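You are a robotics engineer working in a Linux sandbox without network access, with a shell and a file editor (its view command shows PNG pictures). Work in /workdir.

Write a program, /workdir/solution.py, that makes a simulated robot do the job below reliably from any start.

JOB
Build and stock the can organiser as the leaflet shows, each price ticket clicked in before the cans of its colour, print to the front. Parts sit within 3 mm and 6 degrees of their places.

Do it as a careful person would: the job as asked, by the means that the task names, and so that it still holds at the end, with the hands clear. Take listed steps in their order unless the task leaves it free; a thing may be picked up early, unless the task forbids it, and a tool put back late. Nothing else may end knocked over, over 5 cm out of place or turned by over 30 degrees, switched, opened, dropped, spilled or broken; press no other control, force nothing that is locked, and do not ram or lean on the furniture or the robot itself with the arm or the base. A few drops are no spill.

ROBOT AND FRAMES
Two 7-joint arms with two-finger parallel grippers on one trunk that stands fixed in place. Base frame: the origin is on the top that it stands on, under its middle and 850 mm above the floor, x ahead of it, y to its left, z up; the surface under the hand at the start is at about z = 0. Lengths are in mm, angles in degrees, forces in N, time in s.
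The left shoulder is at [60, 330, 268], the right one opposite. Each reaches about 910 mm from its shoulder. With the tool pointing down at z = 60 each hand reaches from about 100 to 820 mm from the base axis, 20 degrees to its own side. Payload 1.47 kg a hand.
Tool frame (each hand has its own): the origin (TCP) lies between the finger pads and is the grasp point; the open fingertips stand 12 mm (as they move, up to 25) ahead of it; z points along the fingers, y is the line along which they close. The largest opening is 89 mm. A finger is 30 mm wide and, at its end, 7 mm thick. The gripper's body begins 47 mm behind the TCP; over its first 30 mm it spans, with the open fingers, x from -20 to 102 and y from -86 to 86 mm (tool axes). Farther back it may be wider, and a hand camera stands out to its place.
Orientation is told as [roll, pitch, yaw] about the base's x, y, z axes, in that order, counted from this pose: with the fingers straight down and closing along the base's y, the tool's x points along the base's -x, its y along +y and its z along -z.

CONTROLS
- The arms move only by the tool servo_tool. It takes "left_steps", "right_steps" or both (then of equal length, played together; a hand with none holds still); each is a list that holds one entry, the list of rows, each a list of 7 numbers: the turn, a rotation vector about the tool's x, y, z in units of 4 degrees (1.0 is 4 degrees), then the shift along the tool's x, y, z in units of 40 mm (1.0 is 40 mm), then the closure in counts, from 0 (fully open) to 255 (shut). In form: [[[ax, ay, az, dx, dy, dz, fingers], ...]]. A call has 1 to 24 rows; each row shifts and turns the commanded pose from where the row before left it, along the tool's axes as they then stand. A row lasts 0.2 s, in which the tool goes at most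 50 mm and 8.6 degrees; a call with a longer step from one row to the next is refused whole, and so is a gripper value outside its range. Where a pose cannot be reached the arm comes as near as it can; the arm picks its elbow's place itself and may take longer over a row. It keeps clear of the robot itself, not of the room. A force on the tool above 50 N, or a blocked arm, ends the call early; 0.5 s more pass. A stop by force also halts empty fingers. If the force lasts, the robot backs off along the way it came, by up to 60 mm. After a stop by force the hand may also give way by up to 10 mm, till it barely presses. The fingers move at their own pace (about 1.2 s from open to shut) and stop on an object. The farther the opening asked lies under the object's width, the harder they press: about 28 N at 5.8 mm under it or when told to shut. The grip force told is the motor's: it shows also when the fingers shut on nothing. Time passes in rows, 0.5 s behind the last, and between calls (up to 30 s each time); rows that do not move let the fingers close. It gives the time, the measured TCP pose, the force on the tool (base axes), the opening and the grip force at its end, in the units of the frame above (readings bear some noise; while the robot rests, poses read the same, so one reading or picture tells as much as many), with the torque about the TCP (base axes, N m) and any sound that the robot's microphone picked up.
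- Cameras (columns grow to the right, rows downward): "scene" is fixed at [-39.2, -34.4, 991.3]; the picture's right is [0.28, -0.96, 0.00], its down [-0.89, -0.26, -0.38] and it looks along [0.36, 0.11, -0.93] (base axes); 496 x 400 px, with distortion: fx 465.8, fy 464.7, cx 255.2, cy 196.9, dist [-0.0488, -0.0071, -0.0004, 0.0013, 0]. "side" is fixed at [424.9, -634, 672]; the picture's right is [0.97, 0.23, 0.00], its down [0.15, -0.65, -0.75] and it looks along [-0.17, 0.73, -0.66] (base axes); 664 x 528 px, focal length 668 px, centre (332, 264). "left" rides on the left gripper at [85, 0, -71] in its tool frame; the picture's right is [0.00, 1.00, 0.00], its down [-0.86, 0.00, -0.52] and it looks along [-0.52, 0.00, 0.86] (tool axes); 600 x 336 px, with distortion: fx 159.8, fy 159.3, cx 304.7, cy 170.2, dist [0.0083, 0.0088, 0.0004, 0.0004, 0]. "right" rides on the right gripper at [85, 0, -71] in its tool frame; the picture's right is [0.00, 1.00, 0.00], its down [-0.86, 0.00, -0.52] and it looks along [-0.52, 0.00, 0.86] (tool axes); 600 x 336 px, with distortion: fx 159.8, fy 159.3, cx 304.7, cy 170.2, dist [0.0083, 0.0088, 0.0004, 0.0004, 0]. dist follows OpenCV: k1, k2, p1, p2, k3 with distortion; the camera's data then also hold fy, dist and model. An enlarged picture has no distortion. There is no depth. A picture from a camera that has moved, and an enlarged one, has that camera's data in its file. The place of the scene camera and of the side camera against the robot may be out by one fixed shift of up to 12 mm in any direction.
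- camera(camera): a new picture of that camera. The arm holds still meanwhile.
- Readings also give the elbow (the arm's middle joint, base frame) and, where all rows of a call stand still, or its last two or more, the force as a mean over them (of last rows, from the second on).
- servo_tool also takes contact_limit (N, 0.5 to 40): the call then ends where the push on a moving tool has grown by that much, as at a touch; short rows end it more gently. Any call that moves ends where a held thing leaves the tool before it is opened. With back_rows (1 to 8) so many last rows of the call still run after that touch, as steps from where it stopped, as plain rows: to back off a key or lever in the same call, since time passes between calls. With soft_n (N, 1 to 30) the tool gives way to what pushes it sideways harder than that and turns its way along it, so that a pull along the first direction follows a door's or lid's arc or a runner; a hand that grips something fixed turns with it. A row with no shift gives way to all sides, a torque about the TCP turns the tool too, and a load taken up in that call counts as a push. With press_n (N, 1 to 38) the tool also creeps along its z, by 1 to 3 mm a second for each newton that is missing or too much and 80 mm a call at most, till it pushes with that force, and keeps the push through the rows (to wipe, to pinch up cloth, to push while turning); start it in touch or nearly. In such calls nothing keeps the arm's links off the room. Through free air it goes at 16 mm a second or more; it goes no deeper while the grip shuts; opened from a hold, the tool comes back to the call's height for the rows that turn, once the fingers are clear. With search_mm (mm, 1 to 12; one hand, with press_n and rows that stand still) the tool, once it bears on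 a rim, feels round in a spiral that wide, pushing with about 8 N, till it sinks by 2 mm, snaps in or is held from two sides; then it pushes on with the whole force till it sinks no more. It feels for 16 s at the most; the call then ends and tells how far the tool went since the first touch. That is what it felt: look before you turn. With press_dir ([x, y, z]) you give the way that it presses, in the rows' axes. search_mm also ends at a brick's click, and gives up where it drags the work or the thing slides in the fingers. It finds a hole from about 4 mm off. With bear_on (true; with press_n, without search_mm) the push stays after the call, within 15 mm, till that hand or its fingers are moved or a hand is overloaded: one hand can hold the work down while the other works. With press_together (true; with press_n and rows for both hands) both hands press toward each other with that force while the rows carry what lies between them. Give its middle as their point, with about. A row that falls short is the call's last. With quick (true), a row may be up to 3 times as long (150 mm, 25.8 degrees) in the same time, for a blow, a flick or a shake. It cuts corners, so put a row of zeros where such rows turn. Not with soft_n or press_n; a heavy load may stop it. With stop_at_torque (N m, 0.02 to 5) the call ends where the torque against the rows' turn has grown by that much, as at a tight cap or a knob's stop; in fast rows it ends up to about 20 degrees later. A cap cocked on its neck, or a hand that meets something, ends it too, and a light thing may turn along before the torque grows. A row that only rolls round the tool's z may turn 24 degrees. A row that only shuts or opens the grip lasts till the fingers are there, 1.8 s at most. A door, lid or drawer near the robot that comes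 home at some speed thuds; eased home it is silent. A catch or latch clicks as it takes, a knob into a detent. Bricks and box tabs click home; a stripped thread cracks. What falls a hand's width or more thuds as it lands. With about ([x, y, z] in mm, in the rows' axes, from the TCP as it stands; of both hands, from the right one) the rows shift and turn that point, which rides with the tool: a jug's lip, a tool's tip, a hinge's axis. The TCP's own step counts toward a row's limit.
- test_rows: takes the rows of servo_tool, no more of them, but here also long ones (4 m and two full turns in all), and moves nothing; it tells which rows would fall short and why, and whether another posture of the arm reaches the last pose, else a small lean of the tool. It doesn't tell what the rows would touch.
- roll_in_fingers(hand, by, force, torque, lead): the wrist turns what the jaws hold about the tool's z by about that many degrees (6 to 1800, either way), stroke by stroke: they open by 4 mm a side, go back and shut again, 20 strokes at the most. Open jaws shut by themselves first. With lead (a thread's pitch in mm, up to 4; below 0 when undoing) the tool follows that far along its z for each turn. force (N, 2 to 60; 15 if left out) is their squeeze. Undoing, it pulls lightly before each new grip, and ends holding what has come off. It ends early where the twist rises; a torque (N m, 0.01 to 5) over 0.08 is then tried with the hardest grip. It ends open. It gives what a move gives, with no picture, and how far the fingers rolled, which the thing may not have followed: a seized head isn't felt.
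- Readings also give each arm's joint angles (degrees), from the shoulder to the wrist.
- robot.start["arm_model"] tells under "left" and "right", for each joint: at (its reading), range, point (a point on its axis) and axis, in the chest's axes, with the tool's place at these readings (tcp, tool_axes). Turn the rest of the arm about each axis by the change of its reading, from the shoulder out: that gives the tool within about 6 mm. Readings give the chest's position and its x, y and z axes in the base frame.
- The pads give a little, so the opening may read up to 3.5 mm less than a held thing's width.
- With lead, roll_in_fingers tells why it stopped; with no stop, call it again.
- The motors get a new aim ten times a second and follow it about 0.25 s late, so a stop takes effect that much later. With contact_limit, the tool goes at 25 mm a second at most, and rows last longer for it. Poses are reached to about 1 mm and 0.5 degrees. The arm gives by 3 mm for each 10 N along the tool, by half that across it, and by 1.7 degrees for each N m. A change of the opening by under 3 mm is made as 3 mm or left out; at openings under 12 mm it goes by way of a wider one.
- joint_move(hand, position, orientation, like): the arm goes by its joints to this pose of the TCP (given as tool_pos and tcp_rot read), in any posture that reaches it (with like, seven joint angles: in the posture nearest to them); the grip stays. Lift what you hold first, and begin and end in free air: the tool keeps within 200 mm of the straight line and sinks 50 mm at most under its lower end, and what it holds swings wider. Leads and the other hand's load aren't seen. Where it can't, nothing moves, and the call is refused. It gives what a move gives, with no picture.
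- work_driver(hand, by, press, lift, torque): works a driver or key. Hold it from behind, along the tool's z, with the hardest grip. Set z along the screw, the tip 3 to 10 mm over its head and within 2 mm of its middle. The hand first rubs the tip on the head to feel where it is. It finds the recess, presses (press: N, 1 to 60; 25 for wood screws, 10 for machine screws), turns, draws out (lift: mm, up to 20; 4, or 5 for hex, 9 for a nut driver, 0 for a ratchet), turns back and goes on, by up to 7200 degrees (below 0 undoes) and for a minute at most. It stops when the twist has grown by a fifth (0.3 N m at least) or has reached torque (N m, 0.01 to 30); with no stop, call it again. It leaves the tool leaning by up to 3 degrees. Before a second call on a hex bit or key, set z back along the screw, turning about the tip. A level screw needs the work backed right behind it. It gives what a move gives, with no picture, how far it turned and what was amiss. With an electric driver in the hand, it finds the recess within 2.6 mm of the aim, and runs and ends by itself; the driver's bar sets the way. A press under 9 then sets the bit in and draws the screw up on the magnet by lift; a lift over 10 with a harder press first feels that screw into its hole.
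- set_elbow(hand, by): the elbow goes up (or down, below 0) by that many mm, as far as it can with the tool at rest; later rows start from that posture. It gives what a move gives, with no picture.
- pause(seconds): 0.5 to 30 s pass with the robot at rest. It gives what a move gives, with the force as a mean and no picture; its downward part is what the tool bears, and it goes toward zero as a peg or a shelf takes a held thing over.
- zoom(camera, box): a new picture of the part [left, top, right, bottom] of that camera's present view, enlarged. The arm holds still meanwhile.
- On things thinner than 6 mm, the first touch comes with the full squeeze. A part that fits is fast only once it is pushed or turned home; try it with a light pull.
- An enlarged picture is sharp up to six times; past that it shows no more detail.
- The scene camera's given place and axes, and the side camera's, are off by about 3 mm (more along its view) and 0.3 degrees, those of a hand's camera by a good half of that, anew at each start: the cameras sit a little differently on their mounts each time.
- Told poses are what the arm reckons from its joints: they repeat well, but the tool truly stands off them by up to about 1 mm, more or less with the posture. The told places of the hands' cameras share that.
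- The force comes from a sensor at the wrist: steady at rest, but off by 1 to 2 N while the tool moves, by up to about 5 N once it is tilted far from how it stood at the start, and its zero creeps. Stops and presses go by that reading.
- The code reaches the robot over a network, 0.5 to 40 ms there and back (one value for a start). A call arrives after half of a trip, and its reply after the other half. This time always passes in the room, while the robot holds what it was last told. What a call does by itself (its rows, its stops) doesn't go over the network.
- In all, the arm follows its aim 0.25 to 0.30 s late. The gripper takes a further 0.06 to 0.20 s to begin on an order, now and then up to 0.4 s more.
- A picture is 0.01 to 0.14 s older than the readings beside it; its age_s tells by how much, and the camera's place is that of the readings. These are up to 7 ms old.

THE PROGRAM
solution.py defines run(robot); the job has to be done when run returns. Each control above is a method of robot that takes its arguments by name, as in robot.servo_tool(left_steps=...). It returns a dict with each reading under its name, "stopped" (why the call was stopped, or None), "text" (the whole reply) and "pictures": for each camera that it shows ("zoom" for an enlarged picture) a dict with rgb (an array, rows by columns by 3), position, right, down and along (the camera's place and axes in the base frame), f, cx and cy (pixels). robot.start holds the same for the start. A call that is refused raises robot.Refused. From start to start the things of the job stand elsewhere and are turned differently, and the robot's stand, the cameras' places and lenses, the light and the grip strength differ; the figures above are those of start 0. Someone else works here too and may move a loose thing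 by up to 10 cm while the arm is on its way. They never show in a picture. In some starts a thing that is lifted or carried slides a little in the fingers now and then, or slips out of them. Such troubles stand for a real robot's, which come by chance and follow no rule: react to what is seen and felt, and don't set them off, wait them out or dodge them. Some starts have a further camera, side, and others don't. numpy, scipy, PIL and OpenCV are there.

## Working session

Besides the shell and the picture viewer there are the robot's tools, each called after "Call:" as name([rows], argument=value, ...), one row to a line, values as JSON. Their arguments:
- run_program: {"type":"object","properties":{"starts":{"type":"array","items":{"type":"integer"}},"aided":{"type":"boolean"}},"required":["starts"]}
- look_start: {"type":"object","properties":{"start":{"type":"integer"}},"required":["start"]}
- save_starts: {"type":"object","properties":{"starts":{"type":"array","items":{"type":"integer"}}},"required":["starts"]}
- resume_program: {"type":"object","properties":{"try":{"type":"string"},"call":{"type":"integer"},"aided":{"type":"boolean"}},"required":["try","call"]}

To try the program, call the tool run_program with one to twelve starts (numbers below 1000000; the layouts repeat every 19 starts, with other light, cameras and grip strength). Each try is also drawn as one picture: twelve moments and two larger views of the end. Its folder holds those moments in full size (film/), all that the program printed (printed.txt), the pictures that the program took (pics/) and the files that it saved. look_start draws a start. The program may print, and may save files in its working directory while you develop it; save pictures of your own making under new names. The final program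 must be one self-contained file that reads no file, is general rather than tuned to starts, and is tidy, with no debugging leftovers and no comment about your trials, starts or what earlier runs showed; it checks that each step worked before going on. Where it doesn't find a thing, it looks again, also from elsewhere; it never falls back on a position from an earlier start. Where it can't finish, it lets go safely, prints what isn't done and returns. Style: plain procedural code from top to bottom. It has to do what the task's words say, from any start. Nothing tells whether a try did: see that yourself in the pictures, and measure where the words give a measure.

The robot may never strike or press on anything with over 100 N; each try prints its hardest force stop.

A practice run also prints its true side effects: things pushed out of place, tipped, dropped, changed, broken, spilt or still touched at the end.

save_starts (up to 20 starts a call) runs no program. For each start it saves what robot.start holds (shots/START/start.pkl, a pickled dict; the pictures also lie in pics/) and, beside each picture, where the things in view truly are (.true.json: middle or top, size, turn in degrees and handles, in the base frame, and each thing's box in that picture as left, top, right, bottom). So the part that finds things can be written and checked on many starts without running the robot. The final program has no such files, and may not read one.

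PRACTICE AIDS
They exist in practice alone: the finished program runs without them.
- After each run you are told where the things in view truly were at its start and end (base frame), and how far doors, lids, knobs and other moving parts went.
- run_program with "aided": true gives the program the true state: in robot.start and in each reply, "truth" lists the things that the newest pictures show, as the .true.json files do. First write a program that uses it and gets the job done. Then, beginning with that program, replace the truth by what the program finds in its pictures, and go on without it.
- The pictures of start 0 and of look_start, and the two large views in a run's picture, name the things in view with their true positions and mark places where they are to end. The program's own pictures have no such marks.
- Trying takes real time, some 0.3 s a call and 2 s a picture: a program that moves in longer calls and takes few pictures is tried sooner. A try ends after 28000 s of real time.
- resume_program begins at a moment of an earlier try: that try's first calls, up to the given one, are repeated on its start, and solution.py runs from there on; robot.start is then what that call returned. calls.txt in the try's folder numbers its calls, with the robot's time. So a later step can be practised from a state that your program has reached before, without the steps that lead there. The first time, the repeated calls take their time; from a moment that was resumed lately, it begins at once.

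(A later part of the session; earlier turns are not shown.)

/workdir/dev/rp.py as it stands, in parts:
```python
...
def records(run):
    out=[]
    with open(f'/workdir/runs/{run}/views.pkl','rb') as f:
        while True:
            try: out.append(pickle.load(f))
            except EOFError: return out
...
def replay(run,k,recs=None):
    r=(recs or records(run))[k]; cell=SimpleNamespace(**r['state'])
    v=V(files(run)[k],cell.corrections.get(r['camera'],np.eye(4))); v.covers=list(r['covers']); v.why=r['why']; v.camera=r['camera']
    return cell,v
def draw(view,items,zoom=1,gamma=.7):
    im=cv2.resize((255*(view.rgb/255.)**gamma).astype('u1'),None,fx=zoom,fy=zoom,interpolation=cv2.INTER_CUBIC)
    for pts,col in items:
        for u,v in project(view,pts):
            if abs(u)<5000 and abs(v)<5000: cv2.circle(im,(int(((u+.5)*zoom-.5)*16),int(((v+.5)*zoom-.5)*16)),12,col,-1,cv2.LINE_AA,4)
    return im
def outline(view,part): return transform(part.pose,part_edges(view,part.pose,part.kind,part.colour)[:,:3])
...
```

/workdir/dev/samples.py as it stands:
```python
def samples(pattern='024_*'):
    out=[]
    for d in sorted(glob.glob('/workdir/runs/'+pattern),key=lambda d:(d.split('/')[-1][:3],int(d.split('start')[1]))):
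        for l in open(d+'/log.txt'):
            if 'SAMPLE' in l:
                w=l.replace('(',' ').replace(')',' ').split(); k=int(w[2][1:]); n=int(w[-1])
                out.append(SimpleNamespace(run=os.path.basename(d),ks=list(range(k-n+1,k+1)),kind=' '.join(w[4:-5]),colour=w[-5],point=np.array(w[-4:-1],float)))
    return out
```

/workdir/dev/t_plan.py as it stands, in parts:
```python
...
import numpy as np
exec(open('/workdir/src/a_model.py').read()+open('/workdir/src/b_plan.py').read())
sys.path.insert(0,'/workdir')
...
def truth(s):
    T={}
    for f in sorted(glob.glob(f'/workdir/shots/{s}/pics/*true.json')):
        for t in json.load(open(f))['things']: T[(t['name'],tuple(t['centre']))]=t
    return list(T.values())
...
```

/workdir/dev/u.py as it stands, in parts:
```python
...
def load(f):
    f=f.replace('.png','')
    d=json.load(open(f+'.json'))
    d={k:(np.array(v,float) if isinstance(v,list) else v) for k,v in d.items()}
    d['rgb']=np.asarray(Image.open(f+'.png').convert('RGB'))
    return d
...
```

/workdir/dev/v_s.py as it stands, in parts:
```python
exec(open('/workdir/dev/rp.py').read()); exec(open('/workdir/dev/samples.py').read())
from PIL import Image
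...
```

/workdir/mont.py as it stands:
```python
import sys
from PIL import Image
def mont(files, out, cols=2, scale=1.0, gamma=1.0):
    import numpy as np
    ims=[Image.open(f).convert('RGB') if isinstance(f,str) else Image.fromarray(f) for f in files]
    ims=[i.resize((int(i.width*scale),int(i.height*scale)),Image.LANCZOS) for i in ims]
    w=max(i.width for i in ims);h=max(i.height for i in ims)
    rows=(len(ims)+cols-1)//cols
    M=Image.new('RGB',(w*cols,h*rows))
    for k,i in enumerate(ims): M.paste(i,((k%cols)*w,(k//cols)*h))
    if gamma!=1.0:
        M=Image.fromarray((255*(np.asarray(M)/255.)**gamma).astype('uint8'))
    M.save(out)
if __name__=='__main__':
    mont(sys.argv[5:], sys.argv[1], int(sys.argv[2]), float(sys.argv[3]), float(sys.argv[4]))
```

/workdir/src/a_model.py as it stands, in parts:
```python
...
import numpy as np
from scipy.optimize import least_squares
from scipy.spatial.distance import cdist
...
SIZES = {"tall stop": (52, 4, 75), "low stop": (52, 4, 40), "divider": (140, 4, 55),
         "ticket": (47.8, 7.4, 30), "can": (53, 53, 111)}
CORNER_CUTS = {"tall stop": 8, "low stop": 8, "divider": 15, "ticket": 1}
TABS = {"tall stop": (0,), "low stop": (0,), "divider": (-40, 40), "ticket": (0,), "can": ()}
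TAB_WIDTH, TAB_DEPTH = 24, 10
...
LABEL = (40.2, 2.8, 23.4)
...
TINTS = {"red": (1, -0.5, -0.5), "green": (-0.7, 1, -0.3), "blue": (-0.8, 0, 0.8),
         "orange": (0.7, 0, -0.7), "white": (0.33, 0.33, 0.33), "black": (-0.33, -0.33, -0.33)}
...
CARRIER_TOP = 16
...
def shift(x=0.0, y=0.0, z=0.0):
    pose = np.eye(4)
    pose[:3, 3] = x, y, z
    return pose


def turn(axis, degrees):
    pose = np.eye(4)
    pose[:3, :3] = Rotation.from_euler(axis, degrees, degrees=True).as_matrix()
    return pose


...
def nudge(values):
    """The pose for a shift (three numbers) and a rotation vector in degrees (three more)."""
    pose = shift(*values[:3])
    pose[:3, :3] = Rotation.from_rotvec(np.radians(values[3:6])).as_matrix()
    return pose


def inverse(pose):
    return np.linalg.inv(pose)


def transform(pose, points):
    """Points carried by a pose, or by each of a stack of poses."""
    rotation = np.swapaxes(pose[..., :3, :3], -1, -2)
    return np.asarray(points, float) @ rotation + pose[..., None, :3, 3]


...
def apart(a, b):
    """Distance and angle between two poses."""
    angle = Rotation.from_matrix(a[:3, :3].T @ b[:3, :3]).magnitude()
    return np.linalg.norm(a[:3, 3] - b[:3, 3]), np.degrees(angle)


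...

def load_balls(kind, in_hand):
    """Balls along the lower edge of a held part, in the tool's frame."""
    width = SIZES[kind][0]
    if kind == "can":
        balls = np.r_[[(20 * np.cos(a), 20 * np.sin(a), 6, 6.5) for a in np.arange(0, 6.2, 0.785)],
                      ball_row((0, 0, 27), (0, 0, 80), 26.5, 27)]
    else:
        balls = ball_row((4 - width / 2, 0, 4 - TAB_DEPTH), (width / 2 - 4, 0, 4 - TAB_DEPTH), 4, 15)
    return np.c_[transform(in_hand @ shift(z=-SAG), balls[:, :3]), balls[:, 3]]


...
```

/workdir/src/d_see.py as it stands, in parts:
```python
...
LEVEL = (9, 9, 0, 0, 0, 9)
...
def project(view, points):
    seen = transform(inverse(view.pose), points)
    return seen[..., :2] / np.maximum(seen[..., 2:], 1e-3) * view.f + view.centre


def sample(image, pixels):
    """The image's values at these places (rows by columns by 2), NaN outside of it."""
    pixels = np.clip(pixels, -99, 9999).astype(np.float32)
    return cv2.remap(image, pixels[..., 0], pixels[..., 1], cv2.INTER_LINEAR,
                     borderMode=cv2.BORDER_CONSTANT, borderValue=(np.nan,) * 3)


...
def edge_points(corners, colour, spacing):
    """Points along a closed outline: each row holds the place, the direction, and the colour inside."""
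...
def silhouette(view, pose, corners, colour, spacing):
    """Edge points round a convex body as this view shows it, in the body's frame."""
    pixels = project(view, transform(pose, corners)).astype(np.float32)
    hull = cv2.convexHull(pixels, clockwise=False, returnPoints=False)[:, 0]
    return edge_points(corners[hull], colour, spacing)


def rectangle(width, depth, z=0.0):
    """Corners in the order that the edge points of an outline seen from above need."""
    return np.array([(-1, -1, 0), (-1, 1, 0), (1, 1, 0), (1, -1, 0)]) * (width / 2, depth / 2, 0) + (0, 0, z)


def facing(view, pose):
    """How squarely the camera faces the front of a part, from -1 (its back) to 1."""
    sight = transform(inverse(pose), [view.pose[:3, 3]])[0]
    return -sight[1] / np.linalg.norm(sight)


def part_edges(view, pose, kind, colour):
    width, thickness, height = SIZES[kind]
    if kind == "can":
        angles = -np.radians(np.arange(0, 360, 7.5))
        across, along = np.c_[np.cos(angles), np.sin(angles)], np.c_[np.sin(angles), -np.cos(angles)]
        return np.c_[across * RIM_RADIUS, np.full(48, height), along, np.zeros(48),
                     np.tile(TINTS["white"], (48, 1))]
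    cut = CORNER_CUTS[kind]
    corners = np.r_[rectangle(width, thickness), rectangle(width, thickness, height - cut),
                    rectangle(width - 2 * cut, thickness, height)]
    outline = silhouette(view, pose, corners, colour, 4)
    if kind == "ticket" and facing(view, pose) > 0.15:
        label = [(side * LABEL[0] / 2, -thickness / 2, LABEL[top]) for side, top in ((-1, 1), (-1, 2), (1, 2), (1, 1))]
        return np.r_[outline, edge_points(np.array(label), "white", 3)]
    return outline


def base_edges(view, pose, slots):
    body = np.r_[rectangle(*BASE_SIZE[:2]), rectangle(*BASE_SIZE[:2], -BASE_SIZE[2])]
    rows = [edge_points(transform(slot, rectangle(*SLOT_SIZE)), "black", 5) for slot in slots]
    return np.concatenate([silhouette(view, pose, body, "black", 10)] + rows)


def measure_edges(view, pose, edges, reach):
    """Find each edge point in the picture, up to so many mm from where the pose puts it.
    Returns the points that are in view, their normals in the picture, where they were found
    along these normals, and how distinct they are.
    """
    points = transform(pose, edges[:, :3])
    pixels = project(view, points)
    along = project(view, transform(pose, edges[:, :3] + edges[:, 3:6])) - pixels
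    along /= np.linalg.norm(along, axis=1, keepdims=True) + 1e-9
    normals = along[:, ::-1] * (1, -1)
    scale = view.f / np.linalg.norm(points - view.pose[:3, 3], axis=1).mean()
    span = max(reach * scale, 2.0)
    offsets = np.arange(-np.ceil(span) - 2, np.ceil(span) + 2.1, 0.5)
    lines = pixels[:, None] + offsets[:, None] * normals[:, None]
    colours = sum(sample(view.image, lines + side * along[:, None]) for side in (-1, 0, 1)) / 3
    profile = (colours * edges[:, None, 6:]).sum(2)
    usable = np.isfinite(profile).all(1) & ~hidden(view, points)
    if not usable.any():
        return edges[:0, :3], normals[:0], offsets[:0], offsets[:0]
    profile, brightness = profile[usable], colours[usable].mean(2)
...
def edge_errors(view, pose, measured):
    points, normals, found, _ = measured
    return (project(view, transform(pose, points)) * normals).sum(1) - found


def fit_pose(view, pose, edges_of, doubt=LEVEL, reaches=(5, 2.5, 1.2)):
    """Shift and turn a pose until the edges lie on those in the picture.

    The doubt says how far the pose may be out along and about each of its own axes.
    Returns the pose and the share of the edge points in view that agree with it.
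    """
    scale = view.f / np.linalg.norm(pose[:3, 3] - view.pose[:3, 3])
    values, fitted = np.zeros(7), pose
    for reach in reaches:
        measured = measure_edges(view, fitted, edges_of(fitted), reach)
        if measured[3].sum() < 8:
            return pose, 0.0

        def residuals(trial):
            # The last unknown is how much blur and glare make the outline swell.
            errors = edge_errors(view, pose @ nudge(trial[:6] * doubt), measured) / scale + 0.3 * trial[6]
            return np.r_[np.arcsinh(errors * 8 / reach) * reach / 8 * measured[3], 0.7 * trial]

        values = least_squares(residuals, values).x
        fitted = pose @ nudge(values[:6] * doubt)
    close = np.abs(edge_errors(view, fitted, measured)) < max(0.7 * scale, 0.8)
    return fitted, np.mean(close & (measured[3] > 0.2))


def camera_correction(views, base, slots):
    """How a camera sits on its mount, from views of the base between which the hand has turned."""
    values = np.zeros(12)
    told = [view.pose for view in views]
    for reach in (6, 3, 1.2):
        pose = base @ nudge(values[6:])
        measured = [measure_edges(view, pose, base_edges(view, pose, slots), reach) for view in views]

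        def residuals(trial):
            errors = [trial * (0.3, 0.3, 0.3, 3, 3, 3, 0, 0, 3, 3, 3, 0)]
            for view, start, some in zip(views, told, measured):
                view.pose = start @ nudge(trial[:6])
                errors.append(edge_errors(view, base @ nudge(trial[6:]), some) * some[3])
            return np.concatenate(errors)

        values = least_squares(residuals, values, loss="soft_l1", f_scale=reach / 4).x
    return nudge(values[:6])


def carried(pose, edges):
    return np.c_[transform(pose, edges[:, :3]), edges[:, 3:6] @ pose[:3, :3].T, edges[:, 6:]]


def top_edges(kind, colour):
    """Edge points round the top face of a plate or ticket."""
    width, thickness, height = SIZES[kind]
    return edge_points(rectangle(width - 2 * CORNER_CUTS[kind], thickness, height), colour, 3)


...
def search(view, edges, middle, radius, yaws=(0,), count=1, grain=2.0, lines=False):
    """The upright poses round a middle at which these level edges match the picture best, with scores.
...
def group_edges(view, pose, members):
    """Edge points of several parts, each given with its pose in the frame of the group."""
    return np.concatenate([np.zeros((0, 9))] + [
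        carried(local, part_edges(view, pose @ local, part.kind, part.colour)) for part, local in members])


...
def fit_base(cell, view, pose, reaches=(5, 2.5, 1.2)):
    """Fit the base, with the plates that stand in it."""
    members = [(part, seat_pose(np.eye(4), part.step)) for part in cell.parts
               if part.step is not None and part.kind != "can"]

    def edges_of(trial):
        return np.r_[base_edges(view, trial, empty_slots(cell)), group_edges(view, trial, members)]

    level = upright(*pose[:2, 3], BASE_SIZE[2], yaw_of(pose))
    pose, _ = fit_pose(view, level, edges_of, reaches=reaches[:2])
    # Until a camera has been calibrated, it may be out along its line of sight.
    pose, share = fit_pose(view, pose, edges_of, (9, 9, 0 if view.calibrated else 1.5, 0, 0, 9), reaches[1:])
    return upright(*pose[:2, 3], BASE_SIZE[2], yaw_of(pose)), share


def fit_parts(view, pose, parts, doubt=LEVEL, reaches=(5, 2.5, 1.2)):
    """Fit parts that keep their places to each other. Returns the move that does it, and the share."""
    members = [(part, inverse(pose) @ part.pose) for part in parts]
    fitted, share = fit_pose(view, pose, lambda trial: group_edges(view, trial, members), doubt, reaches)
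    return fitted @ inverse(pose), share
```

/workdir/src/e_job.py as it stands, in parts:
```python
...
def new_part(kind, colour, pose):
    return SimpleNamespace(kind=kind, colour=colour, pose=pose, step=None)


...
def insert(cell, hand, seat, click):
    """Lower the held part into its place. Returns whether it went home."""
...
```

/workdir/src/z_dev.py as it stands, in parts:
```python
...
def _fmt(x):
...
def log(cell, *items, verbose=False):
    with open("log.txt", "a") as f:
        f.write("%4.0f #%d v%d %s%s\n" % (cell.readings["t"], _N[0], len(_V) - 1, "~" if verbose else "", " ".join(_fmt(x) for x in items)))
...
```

View /workdir/v/a.png

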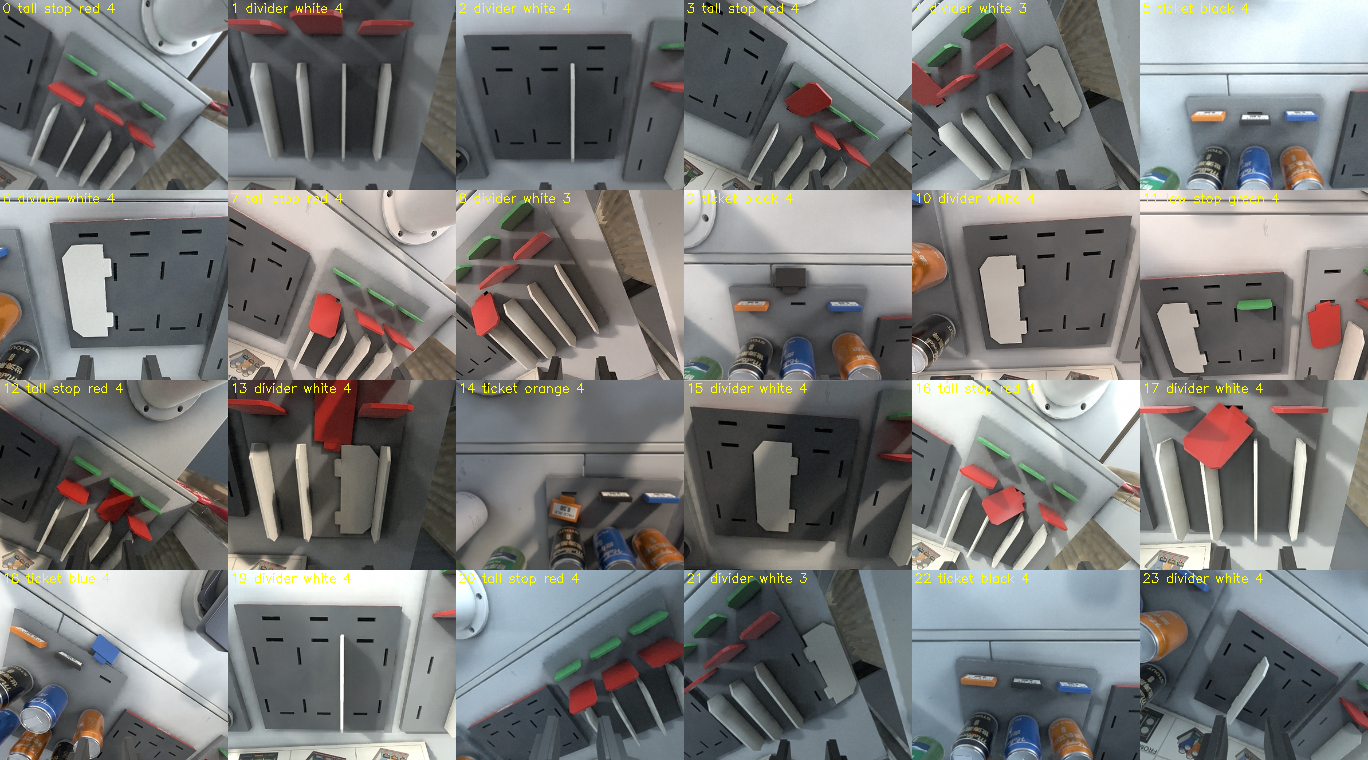

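```bash
cd /workdir && python3 - <<'E'
s=open('src/d_see.py').read()

old=s[s.index('    cut = CORNER_CUTS[kind]\n    corners = np.r_[rectangle(width, thickness), rectangle'):s.index('def base_edges(')]
new='''    cut = CORNER_CUTS[kind]
    corners = np.r_[rectangle(width, thickness), rectangle(width, thickness, height - cut),
                    rectangle(width - 2 * cut, thickness, height)]
    edges = silhouette(view, pose, corners, colour, 4)
    for tab in TABS[kind] if pose[2, 2] < 0.8 else ():
        corners = np.r_[rectangle(TAB_WIDTH, 4), rectangle(TAB_WIDTH, 4, -TAB_DEPTH)] + (tab, 0, 0)
        edges = np.r_[edges, silhouette(view, pose, corners, colour, 3)]
        edges = edges[(np.abs(edges[:, 0] - tab) > TAB_WIDTH / 2 + 1) | (np.abs(edges[:, 2]) > 0.5)]
    if kind == "ticket" and facing(view, pose) > 0.15:
        label = [(side * LABEL[0] / 2, -thickness / 2, LABEL[top]) for side, top in ((-1, 1), (-1, 2), (1, 2), (1, 1))]
        return np.r_[edges, edge_points(np.array(label), "white", 3)]
    return edges


'''
s=s.replace(old,new)

old=s[s.index('def fit_pose('):s.index('def camera_correction(')]
new='''def fit_pose(views, pose, edges_of, doubt=LEVEL, reaches=(5, 2.5, 1.2)):
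    """Shift and turn a pose until the edges lie on those in the pictures.

    The doubt says how far the pose may be out along and about each of its own axes.
    Returns the pose and the share of the edge points in view that agree with it.
    """
    scale = np.mean([view.f / np.linalg.norm(pose[:3, 3] - view.pose[:3, 3]) for view in views])
    values, fitted = np.zeros(7), pose

    def errors_at(trial):
        return np.concatenate([edge_errors(view, trial, some) for view, some in zip(views, measured)])

    def residuals(trial):
        # The last unknown is how much blur and glare make the outline swell.
        errors = errors_at(pose @ nudge(trial[:6] * doubt)) / scale + 0.3 * trial[6]
        return np.r_[np.arcsinh(errors * 8 / reach) * reach / 8 * weights, 0.7 * trial]

    for reach in reaches:
        measured = [measure_edges(view, fitted, edges_of(view, fitted), reach) for view in views]
        weights = np.concatenate([some[3] for some in measured])
        if weights.sum() < 8:
            return pose, 0.0
        values = least_squares(residuals, values).x
        fitted = pose @ nudge(values[:6] * doubt)
    return fitted, np.mean((np.abs(errors_at(fitted)) < max(0.7 * scale, 0.8)) & (weights > 0.2))


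'''
s=s.replace(old,new)
s=s.replace('''    def edges_of(trial):
        return np.r_[base_edges''','''    def edges_of(_, trial):
        return np.r_[base_edges''')
s=s.replace("pose, _ = fit_pose(view, level,","pose, _ = fit_pose([view], level,")
s=s.replace("pose, share = fit_pose(view, pose, edges_of, (9","pose, share = fit_pose([view], pose, edges_of, (9")
s=s.replace("fit_pose(view, pose, lambda trial: group_edges(view, trial, members), doubt, reaches)","fit_pose([view], pose, lambda _, trial: group_edges(view, trial, members), doubt, reaches)")
s=s.replace("    scale = view.f / np.linalg.norm(points - view.pose[:3, 3], axis=1).mean()\n","    scale = view.f / np.linalg.norm(pose[:3, 3] - view.pose[:3, 3])\n")
s+='''

def fit_freely(views, part, pose):
    """Fit a part that may lie in any way to several views. Returns the pose and the share."""
    middle = shift(z=SIZES[part.kind][2] / 2)

    def edges_of(view, trial):
        return carried(inverse(middle), part_edges(view, trial @ inverse(middle), part.kind, part.colour))

    fitted, share = fit_pose(views, pose @ middle, edges_of, (6, 6, 6, 12, 12, 12), (4, 2.5, 1.2))
    return fitted @ inverse(middle), share


def slope_field(views, colour, twins, axes):
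    """At each point of a grid, the way in which the views show the colour to grow, leaving out its twins."""
    grid = np.stack(np.meshgrid(*axes, indexing="ij"), -1)
    field = np.zeros(grid.shape, np.float32)
    for view in views:
        image = cv2.GaussianBlur(view.image, (0, 0), 1.5)
        for twin in twins:
            width, thickness, height = np.add(SIZES[twin.kind], (3, 3, 1.5))
            corners = transform(twin.pose, np.r_[rectangle(width, thickness), rectangle(width, thickness, height)])
            cv2.fillConvexPoly(image, cv2.convexHull(project(view, corners).astype(np.int32)), (np.nan,) * 3)
        colours = sample(image, project(view, grid).reshape(len(grid), -1, 2)).reshape(grid.shape)
        slope = np.stack(np.gradient(colours @ TINTS[colour]), -1)
        size = np.linalg.norm(slope, axis=3) + 0.02 + 0.05 * colours.mean(3)
        field += np.nan_to_num(slope / size[..., None]) / len(views)
    return field


def search_freely(views, part, twins, middle, radius=130, grain=2.5):
    """Poses round a middle at which the outline of a plate or ticket, lying in any way, matches the views."""
    low = np.r_[middle[:2] - radius, -5]
    axes = [np.arange(start, start + span, grain) for start, span in zip(low, (2 * radius, 2 * radius, 115))]
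    sharp = slope_field(views, part.colour, twins, axes)
    centre = shift(z=SIZES[part.kind][2] / 2)
    edges = carried(inverse(centre), edge_points(profile(part.kind), part.colour, SIZES[part.kind][0] / 7))
    inward = np.cross(edges[:, 3:6], (0, 1, 0))

    def scores(poses, field):
        places = np.clip((transform(poses, edges[:, :3]) - low) / grain + 0.5, 0, np.subtract(field.shape[:3], 1))
        slopes = field[tuple(np.moveaxis(places.astype(int), 2, 0))]
        return ((slopes @ poses[:, :3, :3]) * inward).sum(2).mean(1)

    def scatter(count, distance, degrees):
        moves = np.tile(np.eye(4), (count, 1, 1))
        moves[:, :3, :3] = Rotation.from_rotvec(np.radians(rng.normal(0, degrees, (count, 3)))).as_matrix()
        moves[:, :3, 3] = rng.normal(0, distance, (count, 3))
        return moves

    # Many random poses that rest on the top or a carrier, half of them nearly flat, then the best improve.
    rng = np.random.default_rng(0)
    flat = np.array([turn("z", yaw) @ turn("x", 90) for yaw in range(360)])
    poses = np.r_[flat[rng.integers(0, 360, 80000)] @ scatter(80000, 0, 9), scatter(80000, 0, 150)]
    poses[:, 2, 3] = rng.uniform(0, 22, len(poses)) - transform(poses, edges[:, :3])[..., 2].min(1)
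    poses[:, :2, 3] = middle[:2] + rng.uniform(-radius, radius, (len(poses), 2)) * 0.85
    for count, blur in ((6000, 4), (3000, 3), (1500, 2.5), (800, 2), (500, 1.5), (400, 1)):
        field = gaussian_filter(sharp, np.array([blur, blur, blur, 0]) / grain)
        poses = poses[np.argsort(-scores(poses, field))[:count]]
        for _ in range(4):
            trials = np.r_[poses, np.tile(poses, (5, 1, 1)) @ scatter(5 * count, 0.6 * blur, 1.6 * blur)]
            poses = trials[scores(trials, field).reshape(6, count).argmax(0) * count + np.arange(count)]
    found = []
    for pose in poses[np.argsort(-scores(poses, sharp))]:
        if all(apart(pose, item)[0] > 6 or pose[:3, 2] @ item[:3, 2] < 0.96 for item in found):
            found.append(pose)
    return [pose @ inverse(centre) for pose in found[:8]]
'''
open('src/d_see.py','w').write(s)
s=open('src/a_model.py').read()
s=s.replace("from scipy.optimize import","from scipy.ndimage import gaussian_filter\nfrom scipy.optimize import")
s=s.replace('''def load_balls(''','''def profile(kind):
    """The corners round the face of a plate or ticket, with its tabs."""
    half, height, cut = SIZES[kind][0] / 2, SIZES[kind][2], CORNER_CUTS[kind]
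    corners = [(half, 0), (half, height - cut), (half - cut, height),
               (cut - half, height), (-half, height - cut), (-half, 0)]
    for tab in TABS[kind]:
        left, right = tab - TAB_WIDTH / 2, tab + TAB_WIDTH / 2
        corners += [(left, 0), (left, -TAB_DEPTH), (right, -TAB_DEPTH), (right, 0)]
    return np.insert(np.array(corners, float), 1, 0, axis=1)


def load_balls(''')
open('src/a_model.py','w').write(s)
E
cat > dev/t_find.py <<'E'
exec(open('/workdir/dev/rp.py').read()); exec(open('/workdir/dev/samples.py').read())
from PIL import Image
from multiprocessing import Pool
S=samples(os.environ.get('PAT','024_*'))
def one(i):
    s=S[i]; R=records(s.run); cv=[replay(s.run,k,R) for k in s.ks]; cell=cv[-1][0]; views=[v for _,v in cv]
    part=new_part(s.kind,s.colour,None); t0=time.time()
    cands=search_freely(views,part,[p for p in cell.parts if p.colour==s.colour],s.point); t1=time.time()
    fits=[fit_freely(views,part,p@turn('z',a)) for p in cands for a in ((0,180) if s.kind=='ticket' else (0,))]
    j=int(np.argmax([f[1] for f in fits])); part.pose,sh=fits[j]
    out=f'{i} {s.kind} {s.colour} best {j} {sh:.2f} '+_fmt([f[1] for f in fits])+f' tilt {np.degrees(np.arccos(part.pose[2,2])):.0f} '+(truth(cell,part) if s.kind!='ticket' else '')+f' {t1-t0:.0f}s {time.time()-t1:.0f}s'
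    ims=[]
    for v in views[:2]:
        im=draw(v,[(outline(v,part),(0,255,255))],1,.8); c=project(v,transform(part.pose,[(0,0,SIZES[s.kind][2]/2)]))[0]
        r=90 if s.kind=='divider' else 60
        ims.append(cv2.resize(cv2.getRectSubPix(im,(2*r,2*r),tuple(map(float,c))),(168,168)))
    im=np.hstack(ims); cv2.putText(im,f'{i}',(2,12),0,.45,(255,255,0),1)
    return out,im,part.pose
ids=[int(a) for a in sys.argv[1:]] or range(len(S))
with Pool(6) as p: res=p.map(one,ids)
for r in res: print(r[0])
pickle.dump({i:r[2] for i,r in zip(ids,res)},open('/workdir/v/found.pkl','wb'))
ims=[r[1] for r in res]; n=4; ims+=[ims[0]*0]*(-len(ims)%n)
Image.fromarray(np.vstack([np.hstack(ims[j:j+n]) for j in range(0,len(ims),n)])).save('v/a.png')
E
nproc; OMP_NUM_THREADS=1 python3 dev/t_find.py
```

```text
2
0 tall stop red best 0 0.96 (0.96 0.95 0.66 0.24 0.29 0.28 0.95 0.13) tilt 6 true d(0.30 0.20 -0.20) yaw 0 tilt 5 20s 7s
1 divider white best 6 0.24 (0.19 0.23 0.22 0.22 0.22 0.20 0.24 0.22) tilt 76 true d(-29.4 3.5 26.3) yaw 3 tilt 5 24s 11s
2 divider white best 3 1.00 (0.25 0.23 0.21 1.0 0.11 0.18 0.18 0.20) tilt 0 true d(0.10 0.30 0.20) yaw 0 tilt 0 29s 9s
3 tall stop red best 0 0.76 (0.76 0.76 0.75 0.76 0.76 0.76 0.76 0.76) tilt 50 true d(-1.4 0.60 0.90) yaw 0 tilt 50 19s 4s
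4 divider white best 1 0.86 (0.86 0.86 0.86 0.51 0.86 0.86 0.47 0.86) tilt 108 true d(-1.9 0.30 -0.50) yaw 0 tilt 106 22s 5s
5 ticket black best 2 0.34 (0.33 0.25 0.34 0.25 0.33 0.20 0.32 0.18 0.20 0.13 0.14 0.17 0.15 0.10 0.14 0.14) tilt 115  17s 20s
6 divider white best 6 0.91 (0.91 0.91 0.91 0.91 0.91 0.91 0.91 0.90) tilt 89 true d(-0.20 2.3 -0.40) yaw 0 tilt 90 26s 6s
7 tall stop red best 7 0.82 (0.80 0.80 0.63 0.62 0.81 0.64 0.81 0.82) tilt 42 true d(0.10 -0.40 0.70) yaw 0 tilt 42 21s 8s
8 divider white best 1 0.29 (0.23 0.29 0.25 0.16 0.22 0.23 0.19 0.28) tilt 92  25s 12s
9 ticket black best 0 0.44 (0.44 0.41 0.42 0.41 0.40 0.39 0.41 0.38 0.41 0.42 0.32 0.22) tilt 107  16s 24s
10 divider white best 0 0.96 (0.96 0.96 0.96 0.96 0.96 0.96 0.95 0.95) tilt 90 true d(-0.90 -0.80 -0.40) yaw 0 tilt 90 28s 8s
11 low stop green best 0 0.99 (0.99 0.43 0.99 0.47 0.46 0.99 0.61 0.94) tilt 1 true d(-0.50 -0.60 0.40) yaw 0 tilt 0 19s 10s
12 tall stop red best 2 0.86 (0.85 0.85 0.86 0.86 0.62) tilt 91 true d(-0.30 -0.80 -0.40) yaw 0 tilt 90 27s 4s
13 divider white best 2 0.81 (0.79 0.78 0.81 0.78 0.77 0.77 0.75 0.79) tilt 93 true d(-0.70 -0.30 -0.40) yaw 0 tilt 90 31s 7s
14 ticket orange best 4 0.89 (0.87 0.79 0.88 0.80 0.89 0.79 0.79 0.88 0.31 0.23 0.88 0.78 0.84 0.77 0.29 0.18) tilt 92  18s 20s
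15 divider white best 5 0.95 (0.94 0.94 0.94 0.94 0.94 0.95 0.95 0.38) tilt 90 true d(-1.0 -0.30 -1.0) yaw 0 tilt 90 26s 6s
16 tall stop red best 2 0.89 (0.88 0.84 0.89 0.65 0.65 0.87 0.85 0.66) tilt 49 true d(-0.20 -0.70 -0.10) yaw -1 tilt 49 23s 7s
17 divider white best 1 0.18 (0.12 0.18 0.13 0.17 0.18 0.17 0.16 0.17) tilt 113  32s 12s
18 ticket blue best 2 0.71 (0.71 0.49 0.71 0.43 0.70 0.49 0.70 0.48 0.69 0.48 0.68 0.45 0.69 0.48 0.71 0.43) tilt 116  17s 18s
19 divider white best 3 0.26 (0.26 0.23 0.26 0.26 0.24 0.16 0.24 0.19) tilt 84  33s 9s
20 tall stop red best 0 0.88 (0.88 0.64 0.63 0.88 0.25 0.16 0.31 0.19) tilt 5 true d(-0.60 -0.90 0.80) yaw 0 tilt 5 25s 8s
21 divider white best 0 0.94 (0.94 0.94 0.94 0.94 0.43 0.94 0.94 0.94) tilt 106 true d(0.10 -0.20 -1.2) yaw 0 tilt 106 24s 5s
22 ticket black best 6 0.29 (0.21 0.17 0.25 0.23 0.24 0.18 0.29 0.18 0.27 0.18 0.25 0.18 0.22 0.21 0.27 0.23) tilt 101  18s 16s
23 divider white best 0 0.85 (0.85 0.33 0.36 0.20 0.22 0.22 0.85 0.22) tilt 0 true d(-0.50 -0.20 0.90) yaw 0 tilt 0 20s 3s
```

View /workdir/v/a.png

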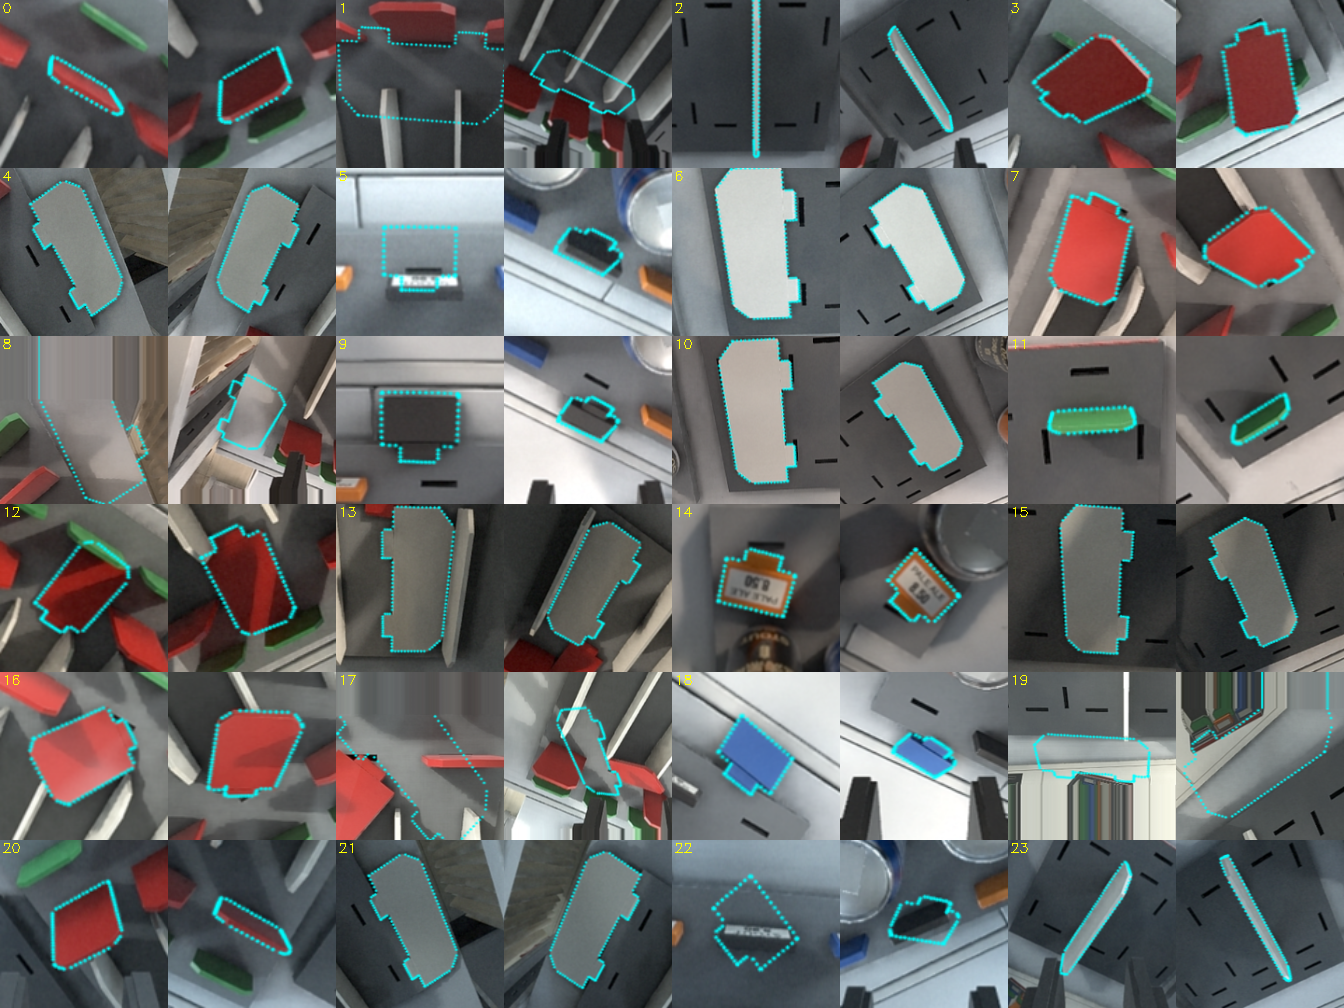

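```bash
cd /workdir && cat > dev/v_f.py <<'E'
exec(open('/workdir/dev/rp.py').read()); exec(open('/workdir/dev/samples.py').read())
from PIL import Image
S=samples(os.environ.get('PAT','024_*')); F=pickle.load(open('v/found.pkl','rb')); rows=[]
for i in map(int,sys.argv[1:]):
    s=S[i]; R=records(s.run); views=[replay(s.run,k,R)[1] for k in s.ks]; part=new_part(s.kind,s.colour,F[i]); ims=[]
    for v in views:
        im=draw(v,[(outline(v,part),(0,255,255))],4,.7); c=project(v,transform(part.pose,[(0,0,SIZES[s.kind][2]/2)]))[0]*4
        ims.append(cv2.getRectSubPix(im,(330,300),tuple(map(float,c))))
    rows.append(np.hstack(ims))
Image.fromarray(np.vstack(rows)).save('v/a.png')
E
python3 dev/v_f.py 9 14 18
```

```text
(no output)
```

View /workdir/v/a.png

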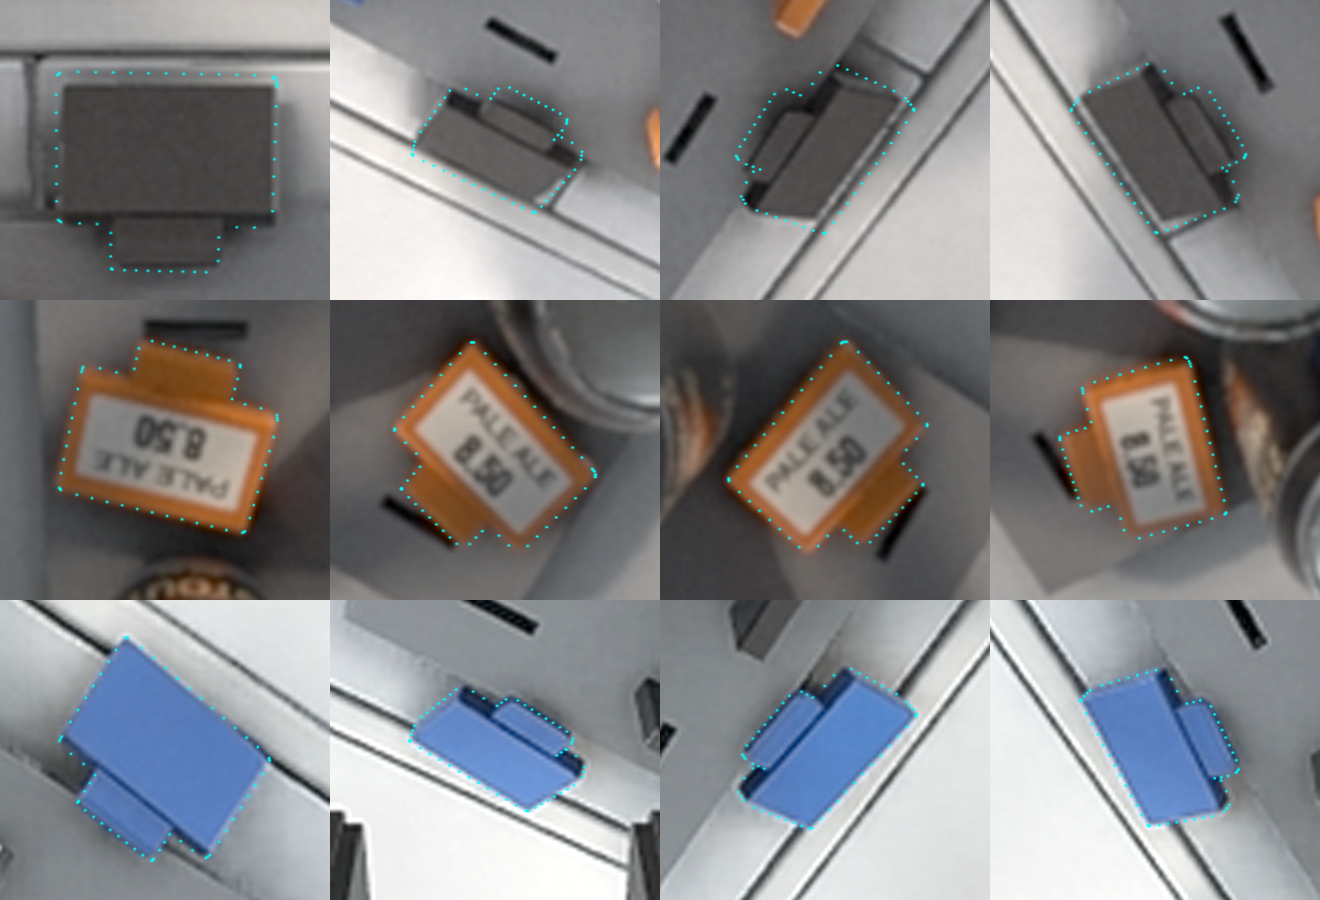

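```bash
cd /workdir && python3 - <<'E'
s=open('src/d_see.py').read()
s=s.replace("/ scale + 0.3 * trial[6]","/ scale + 0.6 * np.tanh(trial[6] / 2)")
old=s[s.index('def fit_freely('):s.index('def slope_field(')]
new='''def fit_freely(views, part, pose, reaches):
    """Fit a part that may lie in any way to several views. Returns the pose and the share."""
    middle = shift(z=SIZES[part.kind][2] / 2)

    def edges_of(view, trial):
        return carried(inverse(middle), part_edges(view, trial @ inverse(middle), part.kind, part.colour))

    fitted, share = fit_pose(views, pose @ middle, edges_of, (6, 6, 6, 12, 12, 12), reaches)
    return fitted @ inverse(middle), share


'''
s=s.replace(old,new)
s=s.replace("    return [pose @ inverse(centre) for pose in found[:8]]\n","""    return [pose @ inverse(centre) for pose in found[:6]]


def spot_part(cell, views, part, middle):
    \"\"\"The pose in which these views show a plate or ticket round a middle, however it lies, or None.\"\"\"
    others = [item for item in cell.parts if item is not part]
    poses = search_freely(views, part, [item for item in others if item.colour == part.colour], middle)
    for view, z in zip(views, (CARRIER_TOP, CARRIER_TOP + TAB_DEPTH) * 2):
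        standing = search(view, top_edges(part.kind, part.colour), np.r_[middle[:2], z], 130, range(0, 180, 3), 5)
        poses += [pose for pose, _ in standing if all(apart(pose, item.pose)[0] > 22 for item in others)][:2]
    spins = (0, 180) if part.kind == "ticket" else (0,)
    fits = [fit_freely(views, part, pose @ turn("z", spin), (2, 1.2)) for pose in poses + [part.pose] for spin in spins]
    fits.sort(key=lambda fit: -fit[1])
    fits += [fit_freely(views, part, pose, (5, 2.5, 1.2)) for pose in [fit[0] for fit in fits[:4]] + [part.pose]]
    pose, share = max((fit for fit in fits if all(apart(fit[0], item.pose)[0] > 12 for item in others)),
                      key=lambda fit: fit[1], default=(None, 0))
    log(cell, "spotted", part.kind, part.colour, pose, share, "tilt", np.degrees(np.arccos(pose[2, 2])), truth(cell, part, pose), [fit[1] for fit in fits])  # DEV
    return pose if share > 0.55 else None
""")
open('src/d_see.py','w').write(s)
s=open('dev/t_find.py').read()
old=s[s.index("    part=new_part"):s.index("    ims=[]\n")]
new='''    first=[p for p in replay(s.run,s.ks[0]-1,R)[0].parts if p.kind==s.kind and all(apart(p.pose,q.pose)[0]>5 for q in cell.parts)]
    part=new_part(s.kind,s.colour,shift(300,300,0)@first[0].pose if os.environ.get('BLIND') else first[0].pose); t0=time.time()
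    import io,contextlib
    with contextlib.redirect_stdout(io.StringIO()) as o: pose=spot_part(cell,views,part,s.point)
    if pose is not None: part.pose=pose
    out=f'{i} {time.time()-t0:.0f}s '+o.getvalue().strip()[8:190]
'''
s=s.replace(old,new).replace("Pool(6)","Pool(2)")
open('dev/t_find.py','w').write(s)
E
BLIND=1 OMP_NUM_THREADS=1 python3 dev/t_find.py
```

```text
0 11s tall stop red <249.9 306.6 16.8|-90.2> 0.96 tilt 5.5 true d(0.30 0.20 -0.20) yaw 0 tilt 5 (0.96 0.95 0.94 0.91 0.76 0.68 0.29 0.28 0.23 0.20 0.16 0.16 0.16 0.07 0.00 0.96 0.95 0.96 0
1 15s divider white <355.8 335.0 16.2|-0.4> 0.99 tilt 0.09 true d(0.20 -0.00 0.30) yaw 0 tilt 0 (0.99 0.99 0.97 0.73 0.63 0.63 0.53 0.52 0.22 0.22 0.21 0.19 0.19 0.19 0.00 0.99 0.99 0.97 0
2 13s divider white <294.8 90.6 18.3|0.2> 1.0 tilt 0.41 true d(0.10 0.30 0.20) yaw 0 tilt 0 (1.0 1.0 1.0 0.98 0.80 0.65 0.29 0.27 0.25 0.23 0.22 0.19 0.19 0.10 0.00 1.0 1.0 1.0 1.0 0.00)
3 11s tall stop red <244.2 435.7 22.3|79.5> 0.76 tilt 50.2 true d(-1.4 0.60 0.90) yaw 0 tilt 50 (0.76 0.75 0.75 0.74 0.70 0.69 0.23 0.21 0.17 0.15 0.11 0.11 0.10 0.08 0.00 0.76 0.76 0.76 0
4 10s divider white <343.6 617.3 19.4|-178.4> 0.86 tilt 107.8 true d(-1.9 0.30 -0.50) yaw 0 tilt 106 (0.86 0.86 0.71 0.67 0.61 0.56 0.48 0.48 0.46 0.35 0.33 0.20 0.00 0.86 0.86 0.74 0.72 0
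5 11s ticket black <203.1 -6.1 25.8|-91.1> 0.70 tilt 1.8  (0.70 0.53 0.47 0.36 0.36 0.35 0.34 0.34 0.32 0.27 0.24 0.23 0.22 0.21 0.21 0.19 0.19 0.19 0.19 0.19 0.19 0.16 0.16 0.15 0.15 0.14
6 20s divider white <261.5 214.1 20.2|1.9> 0.92 tilt 89.4 true d(-0.20 2.3 -0.40) yaw 0 tilt 90 (0.92 0.91 0.91 0.90 0.89 0.55 0.49 0.43 0.32 0.27 0.26 0.20 0.20 0.18 0.00 0.91 0.91 0.91 0
7 12s tall stop red <264.8 280.9 23.0|93.2> 0.83 tilt 41.6 true d(0.10 -0.40 0.70) yaw 0 tilt 42 (0.83 0.81 0.81 0.65 0.64 0.63 0.29 0.26 0.19 0.18 0.16 0.16 0.14 0.00 0.00 0.81 0.81 0.81 
8 11s divider white <356.7 448.6 14.7|2.4> 0.98 tilt 0.46 true d(1.3 -1.4 1.8) yaw 0 tilt 0 (0.98 0.68 0.67 0.65 0.55 0.50 0.32 0.27 0.26 0.21 0.19 0.13 0.00 0.98 0.71 0.98 0.77 0.00)
9 14s ticket black <173.6 -169.8 20.1|-90.4> 0.52 tilt 115.9  (0.44 0.44 0.43 0.43 0.41 0.41 0.40 0.35 0.32 0.31 0.30 0.25 0.23 0.22 0.22 0.21 0.21 0.19 0.15 0.14 0.13 0.11 0.09 0.09 0.08 
10 14s divider white <330.9 60.2 20.5|2.8> 0.96 tilt 90.1 true d(-0.90 -0.80 -0.40) yaw 0 tilt 90 (0.96 0.96 0.96 0.96 0.94 0.93 0.40 0.30 0.26 0.20 0.18 0.14 0.14 0.12 0.00 0.96 0.96 0.96 
11 11s low stop green <258.6 166.5 17.6|93.2> 0.99 tilt 0.54 true d(-0.50 -0.60 0.40) yaw 0 tilt 0 (0.99 0.99 0.99 0.99 0.99 0.99 0.82 0.47 0.46 0.40 0.38 0.20 0.20 0.14 0.00 0.99 0.99 0.99
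12 10s tall stop red <317.6 369.9 18.6|-97.0> 0.86 tilt 90.7 true d(-0.30 -0.90 -0.20) yaw 0 tilt 90 (0.86 0.86 0.86 0.83 0.62 0.26 0.22 0.21 0.19 0.17 0.16 0.15 0.14 0.00 0.86 0.86 0.86 0.
13 17s divider white <390.2 380.8 19.4|178.7> 0.82 tilt 92.7 true d(-0.70 -0.30 -0.30) yaw 0 tilt 90 (0.82 0.80 0.80 0.79 0.79 0.76 0.59 0.57 0.52 0.52 0.51 0.29 0.21 0.00 0.81 0.81 0.81 0.
14 23s ticket orange <264.0 -228.2 20.9|75.9> 0.89 tilt 88.5  (0.89 0.88 0.87 0.86 0.79 0.78 0.77 0.77 0.77 0.49 0.48 0.46 0.41 0.40 0.35 0.34 0.29 0.28 0.25 0.25 0.24 0.24 0.20 0.19 0.15 0
15 11s divider white <336.5 128.8 21.1|-3.7> 0.95 tilt 90.4 true d(-1.1 -0.30 -1.0) yaw 0 tilt 90 (0.95 0.94 0.94 0.94 0.92 0.92 0.40 0.36 0.29 0.25 0.25 0.20 0.18 0.16 0.00 0.94 0.94 0.94 
16 18s tall stop red <259.6 361.5 24.4|57.2> 0.90 tilt 48.6 true d(-0.20 -0.70 0.10) yaw -1 tilt 49 (0.90 0.90 0.87 0.87 0.57 0.52 0.24 0.21 0.19 0.18 0.16 0.11 0.06 0.02 0.00 0.84 0.84 0.8
17 19s divider white <355.5 385.4 16.1|0.1> 0.99 tilt 0.17 true d(0.40 -0.50 0.40) yaw 0 tilt 0 (0.99 0.99 0.96 0.92 0.67 0.62 0.40 0.38 0.17 0.17 0.14 0.13 0.13 0.10 0.00 0.99 0.99 0.99 0.
18 17s ticket blue <167.8 -111.8 16.6|-96.2> 0.73 tilt 116.8  (0.72 0.72 0.72 0.69 0.62 0.49 0.49 0.45 0.43 0.42 0.32 0.27 0.20 0.18 0.15 0.14 0.13 0.12 0.12 0.11 0.11 0.09 0.08 0.08 0.06 0
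19 18s divider white <343.0 134.7 18.4|-0.4> 1.0 tilt 0.20 true d(-0.00 -0.60 0.10) yaw 0 tilt 0 (1.0 1.0 0.86 0.70 0.68 0.63 0.31 0.27 0.25 0.24 0.22 0.22 0.16 0.07 0.00 1.0 1.0 1.0 1.0 0.
20 9s tall stop red <295.6 438.5 15.9|-88.6> 0.89 tilt 5.2 true d(-0.60 -0.90 0.80) yaw 0 tilt 5 (0.89 0.88 0.88 0.79 0.59 0.58 0.37 0.25 0.18 0.14 0.12 0.12 0.11 0.10 0.00 0.88 0.88 0.88 
21 13s divider white <399.7 625.6 18.4|179.8> 0.95 tilt 106.0 true d(0.10 -0.20 -1.1) yaw 0 tilt 106 (0.95 0.94 0.94 0.93 0.68 0.66 0.64 0.63 0.61 0.57 0.50 0.48 0.00 0.94 0.94 0.94 0.94 0.
22 14s ticket black <250.0 6.1 15.2|-94.6> 0.70 tilt 1.3  (0.70 0.48 0.30 0.28 0.28 0.28 0.27 0.27 0.27 0.24 0.23 0.23 0.22 0.20 0.19 0.19 0.18 0.16 0.16 0.14 0.13 0.12 0.11 0.09 0.00 0.00 
23 16s divider white <368.5 226.1 27.6|-1.0> 0.85 tilt 0.30 true d(-0.60 -0.20 0.90) yaw 0 tilt 0 (0.85 0.85 0.85 0.79 0.50 0.34 0.32 0.24 0.24 0.23 0.22 0.22 0.22 0.20 0.00 0.85 0.85 0.85 
```

```bash
cd /workdir && ls runs/022_start58 runs/022_start58/film | head -50; python3 - <<'E'
import json,glob
fs=sorted(glob.glob('/workdir/runs/022_start58/film/*.json')+glob.glob('/workdir/runs/022_start58/*.json'))
print(fs[-3:])
E
```

```text
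runs/022_start58:
calls.txt
film
film.png
log.txt
pics
printed.txt
replies.txt
solution.py
views.pkl

runs/022_start58/film:
00_0s.png
01_35s.png
02_60s.png
03_94s.png
04_119s.png
05_176s.png
06_217s.png
07_306s.png
08_386s.png
09_532s.png
10_622s.png
11_698s.png
[]
```

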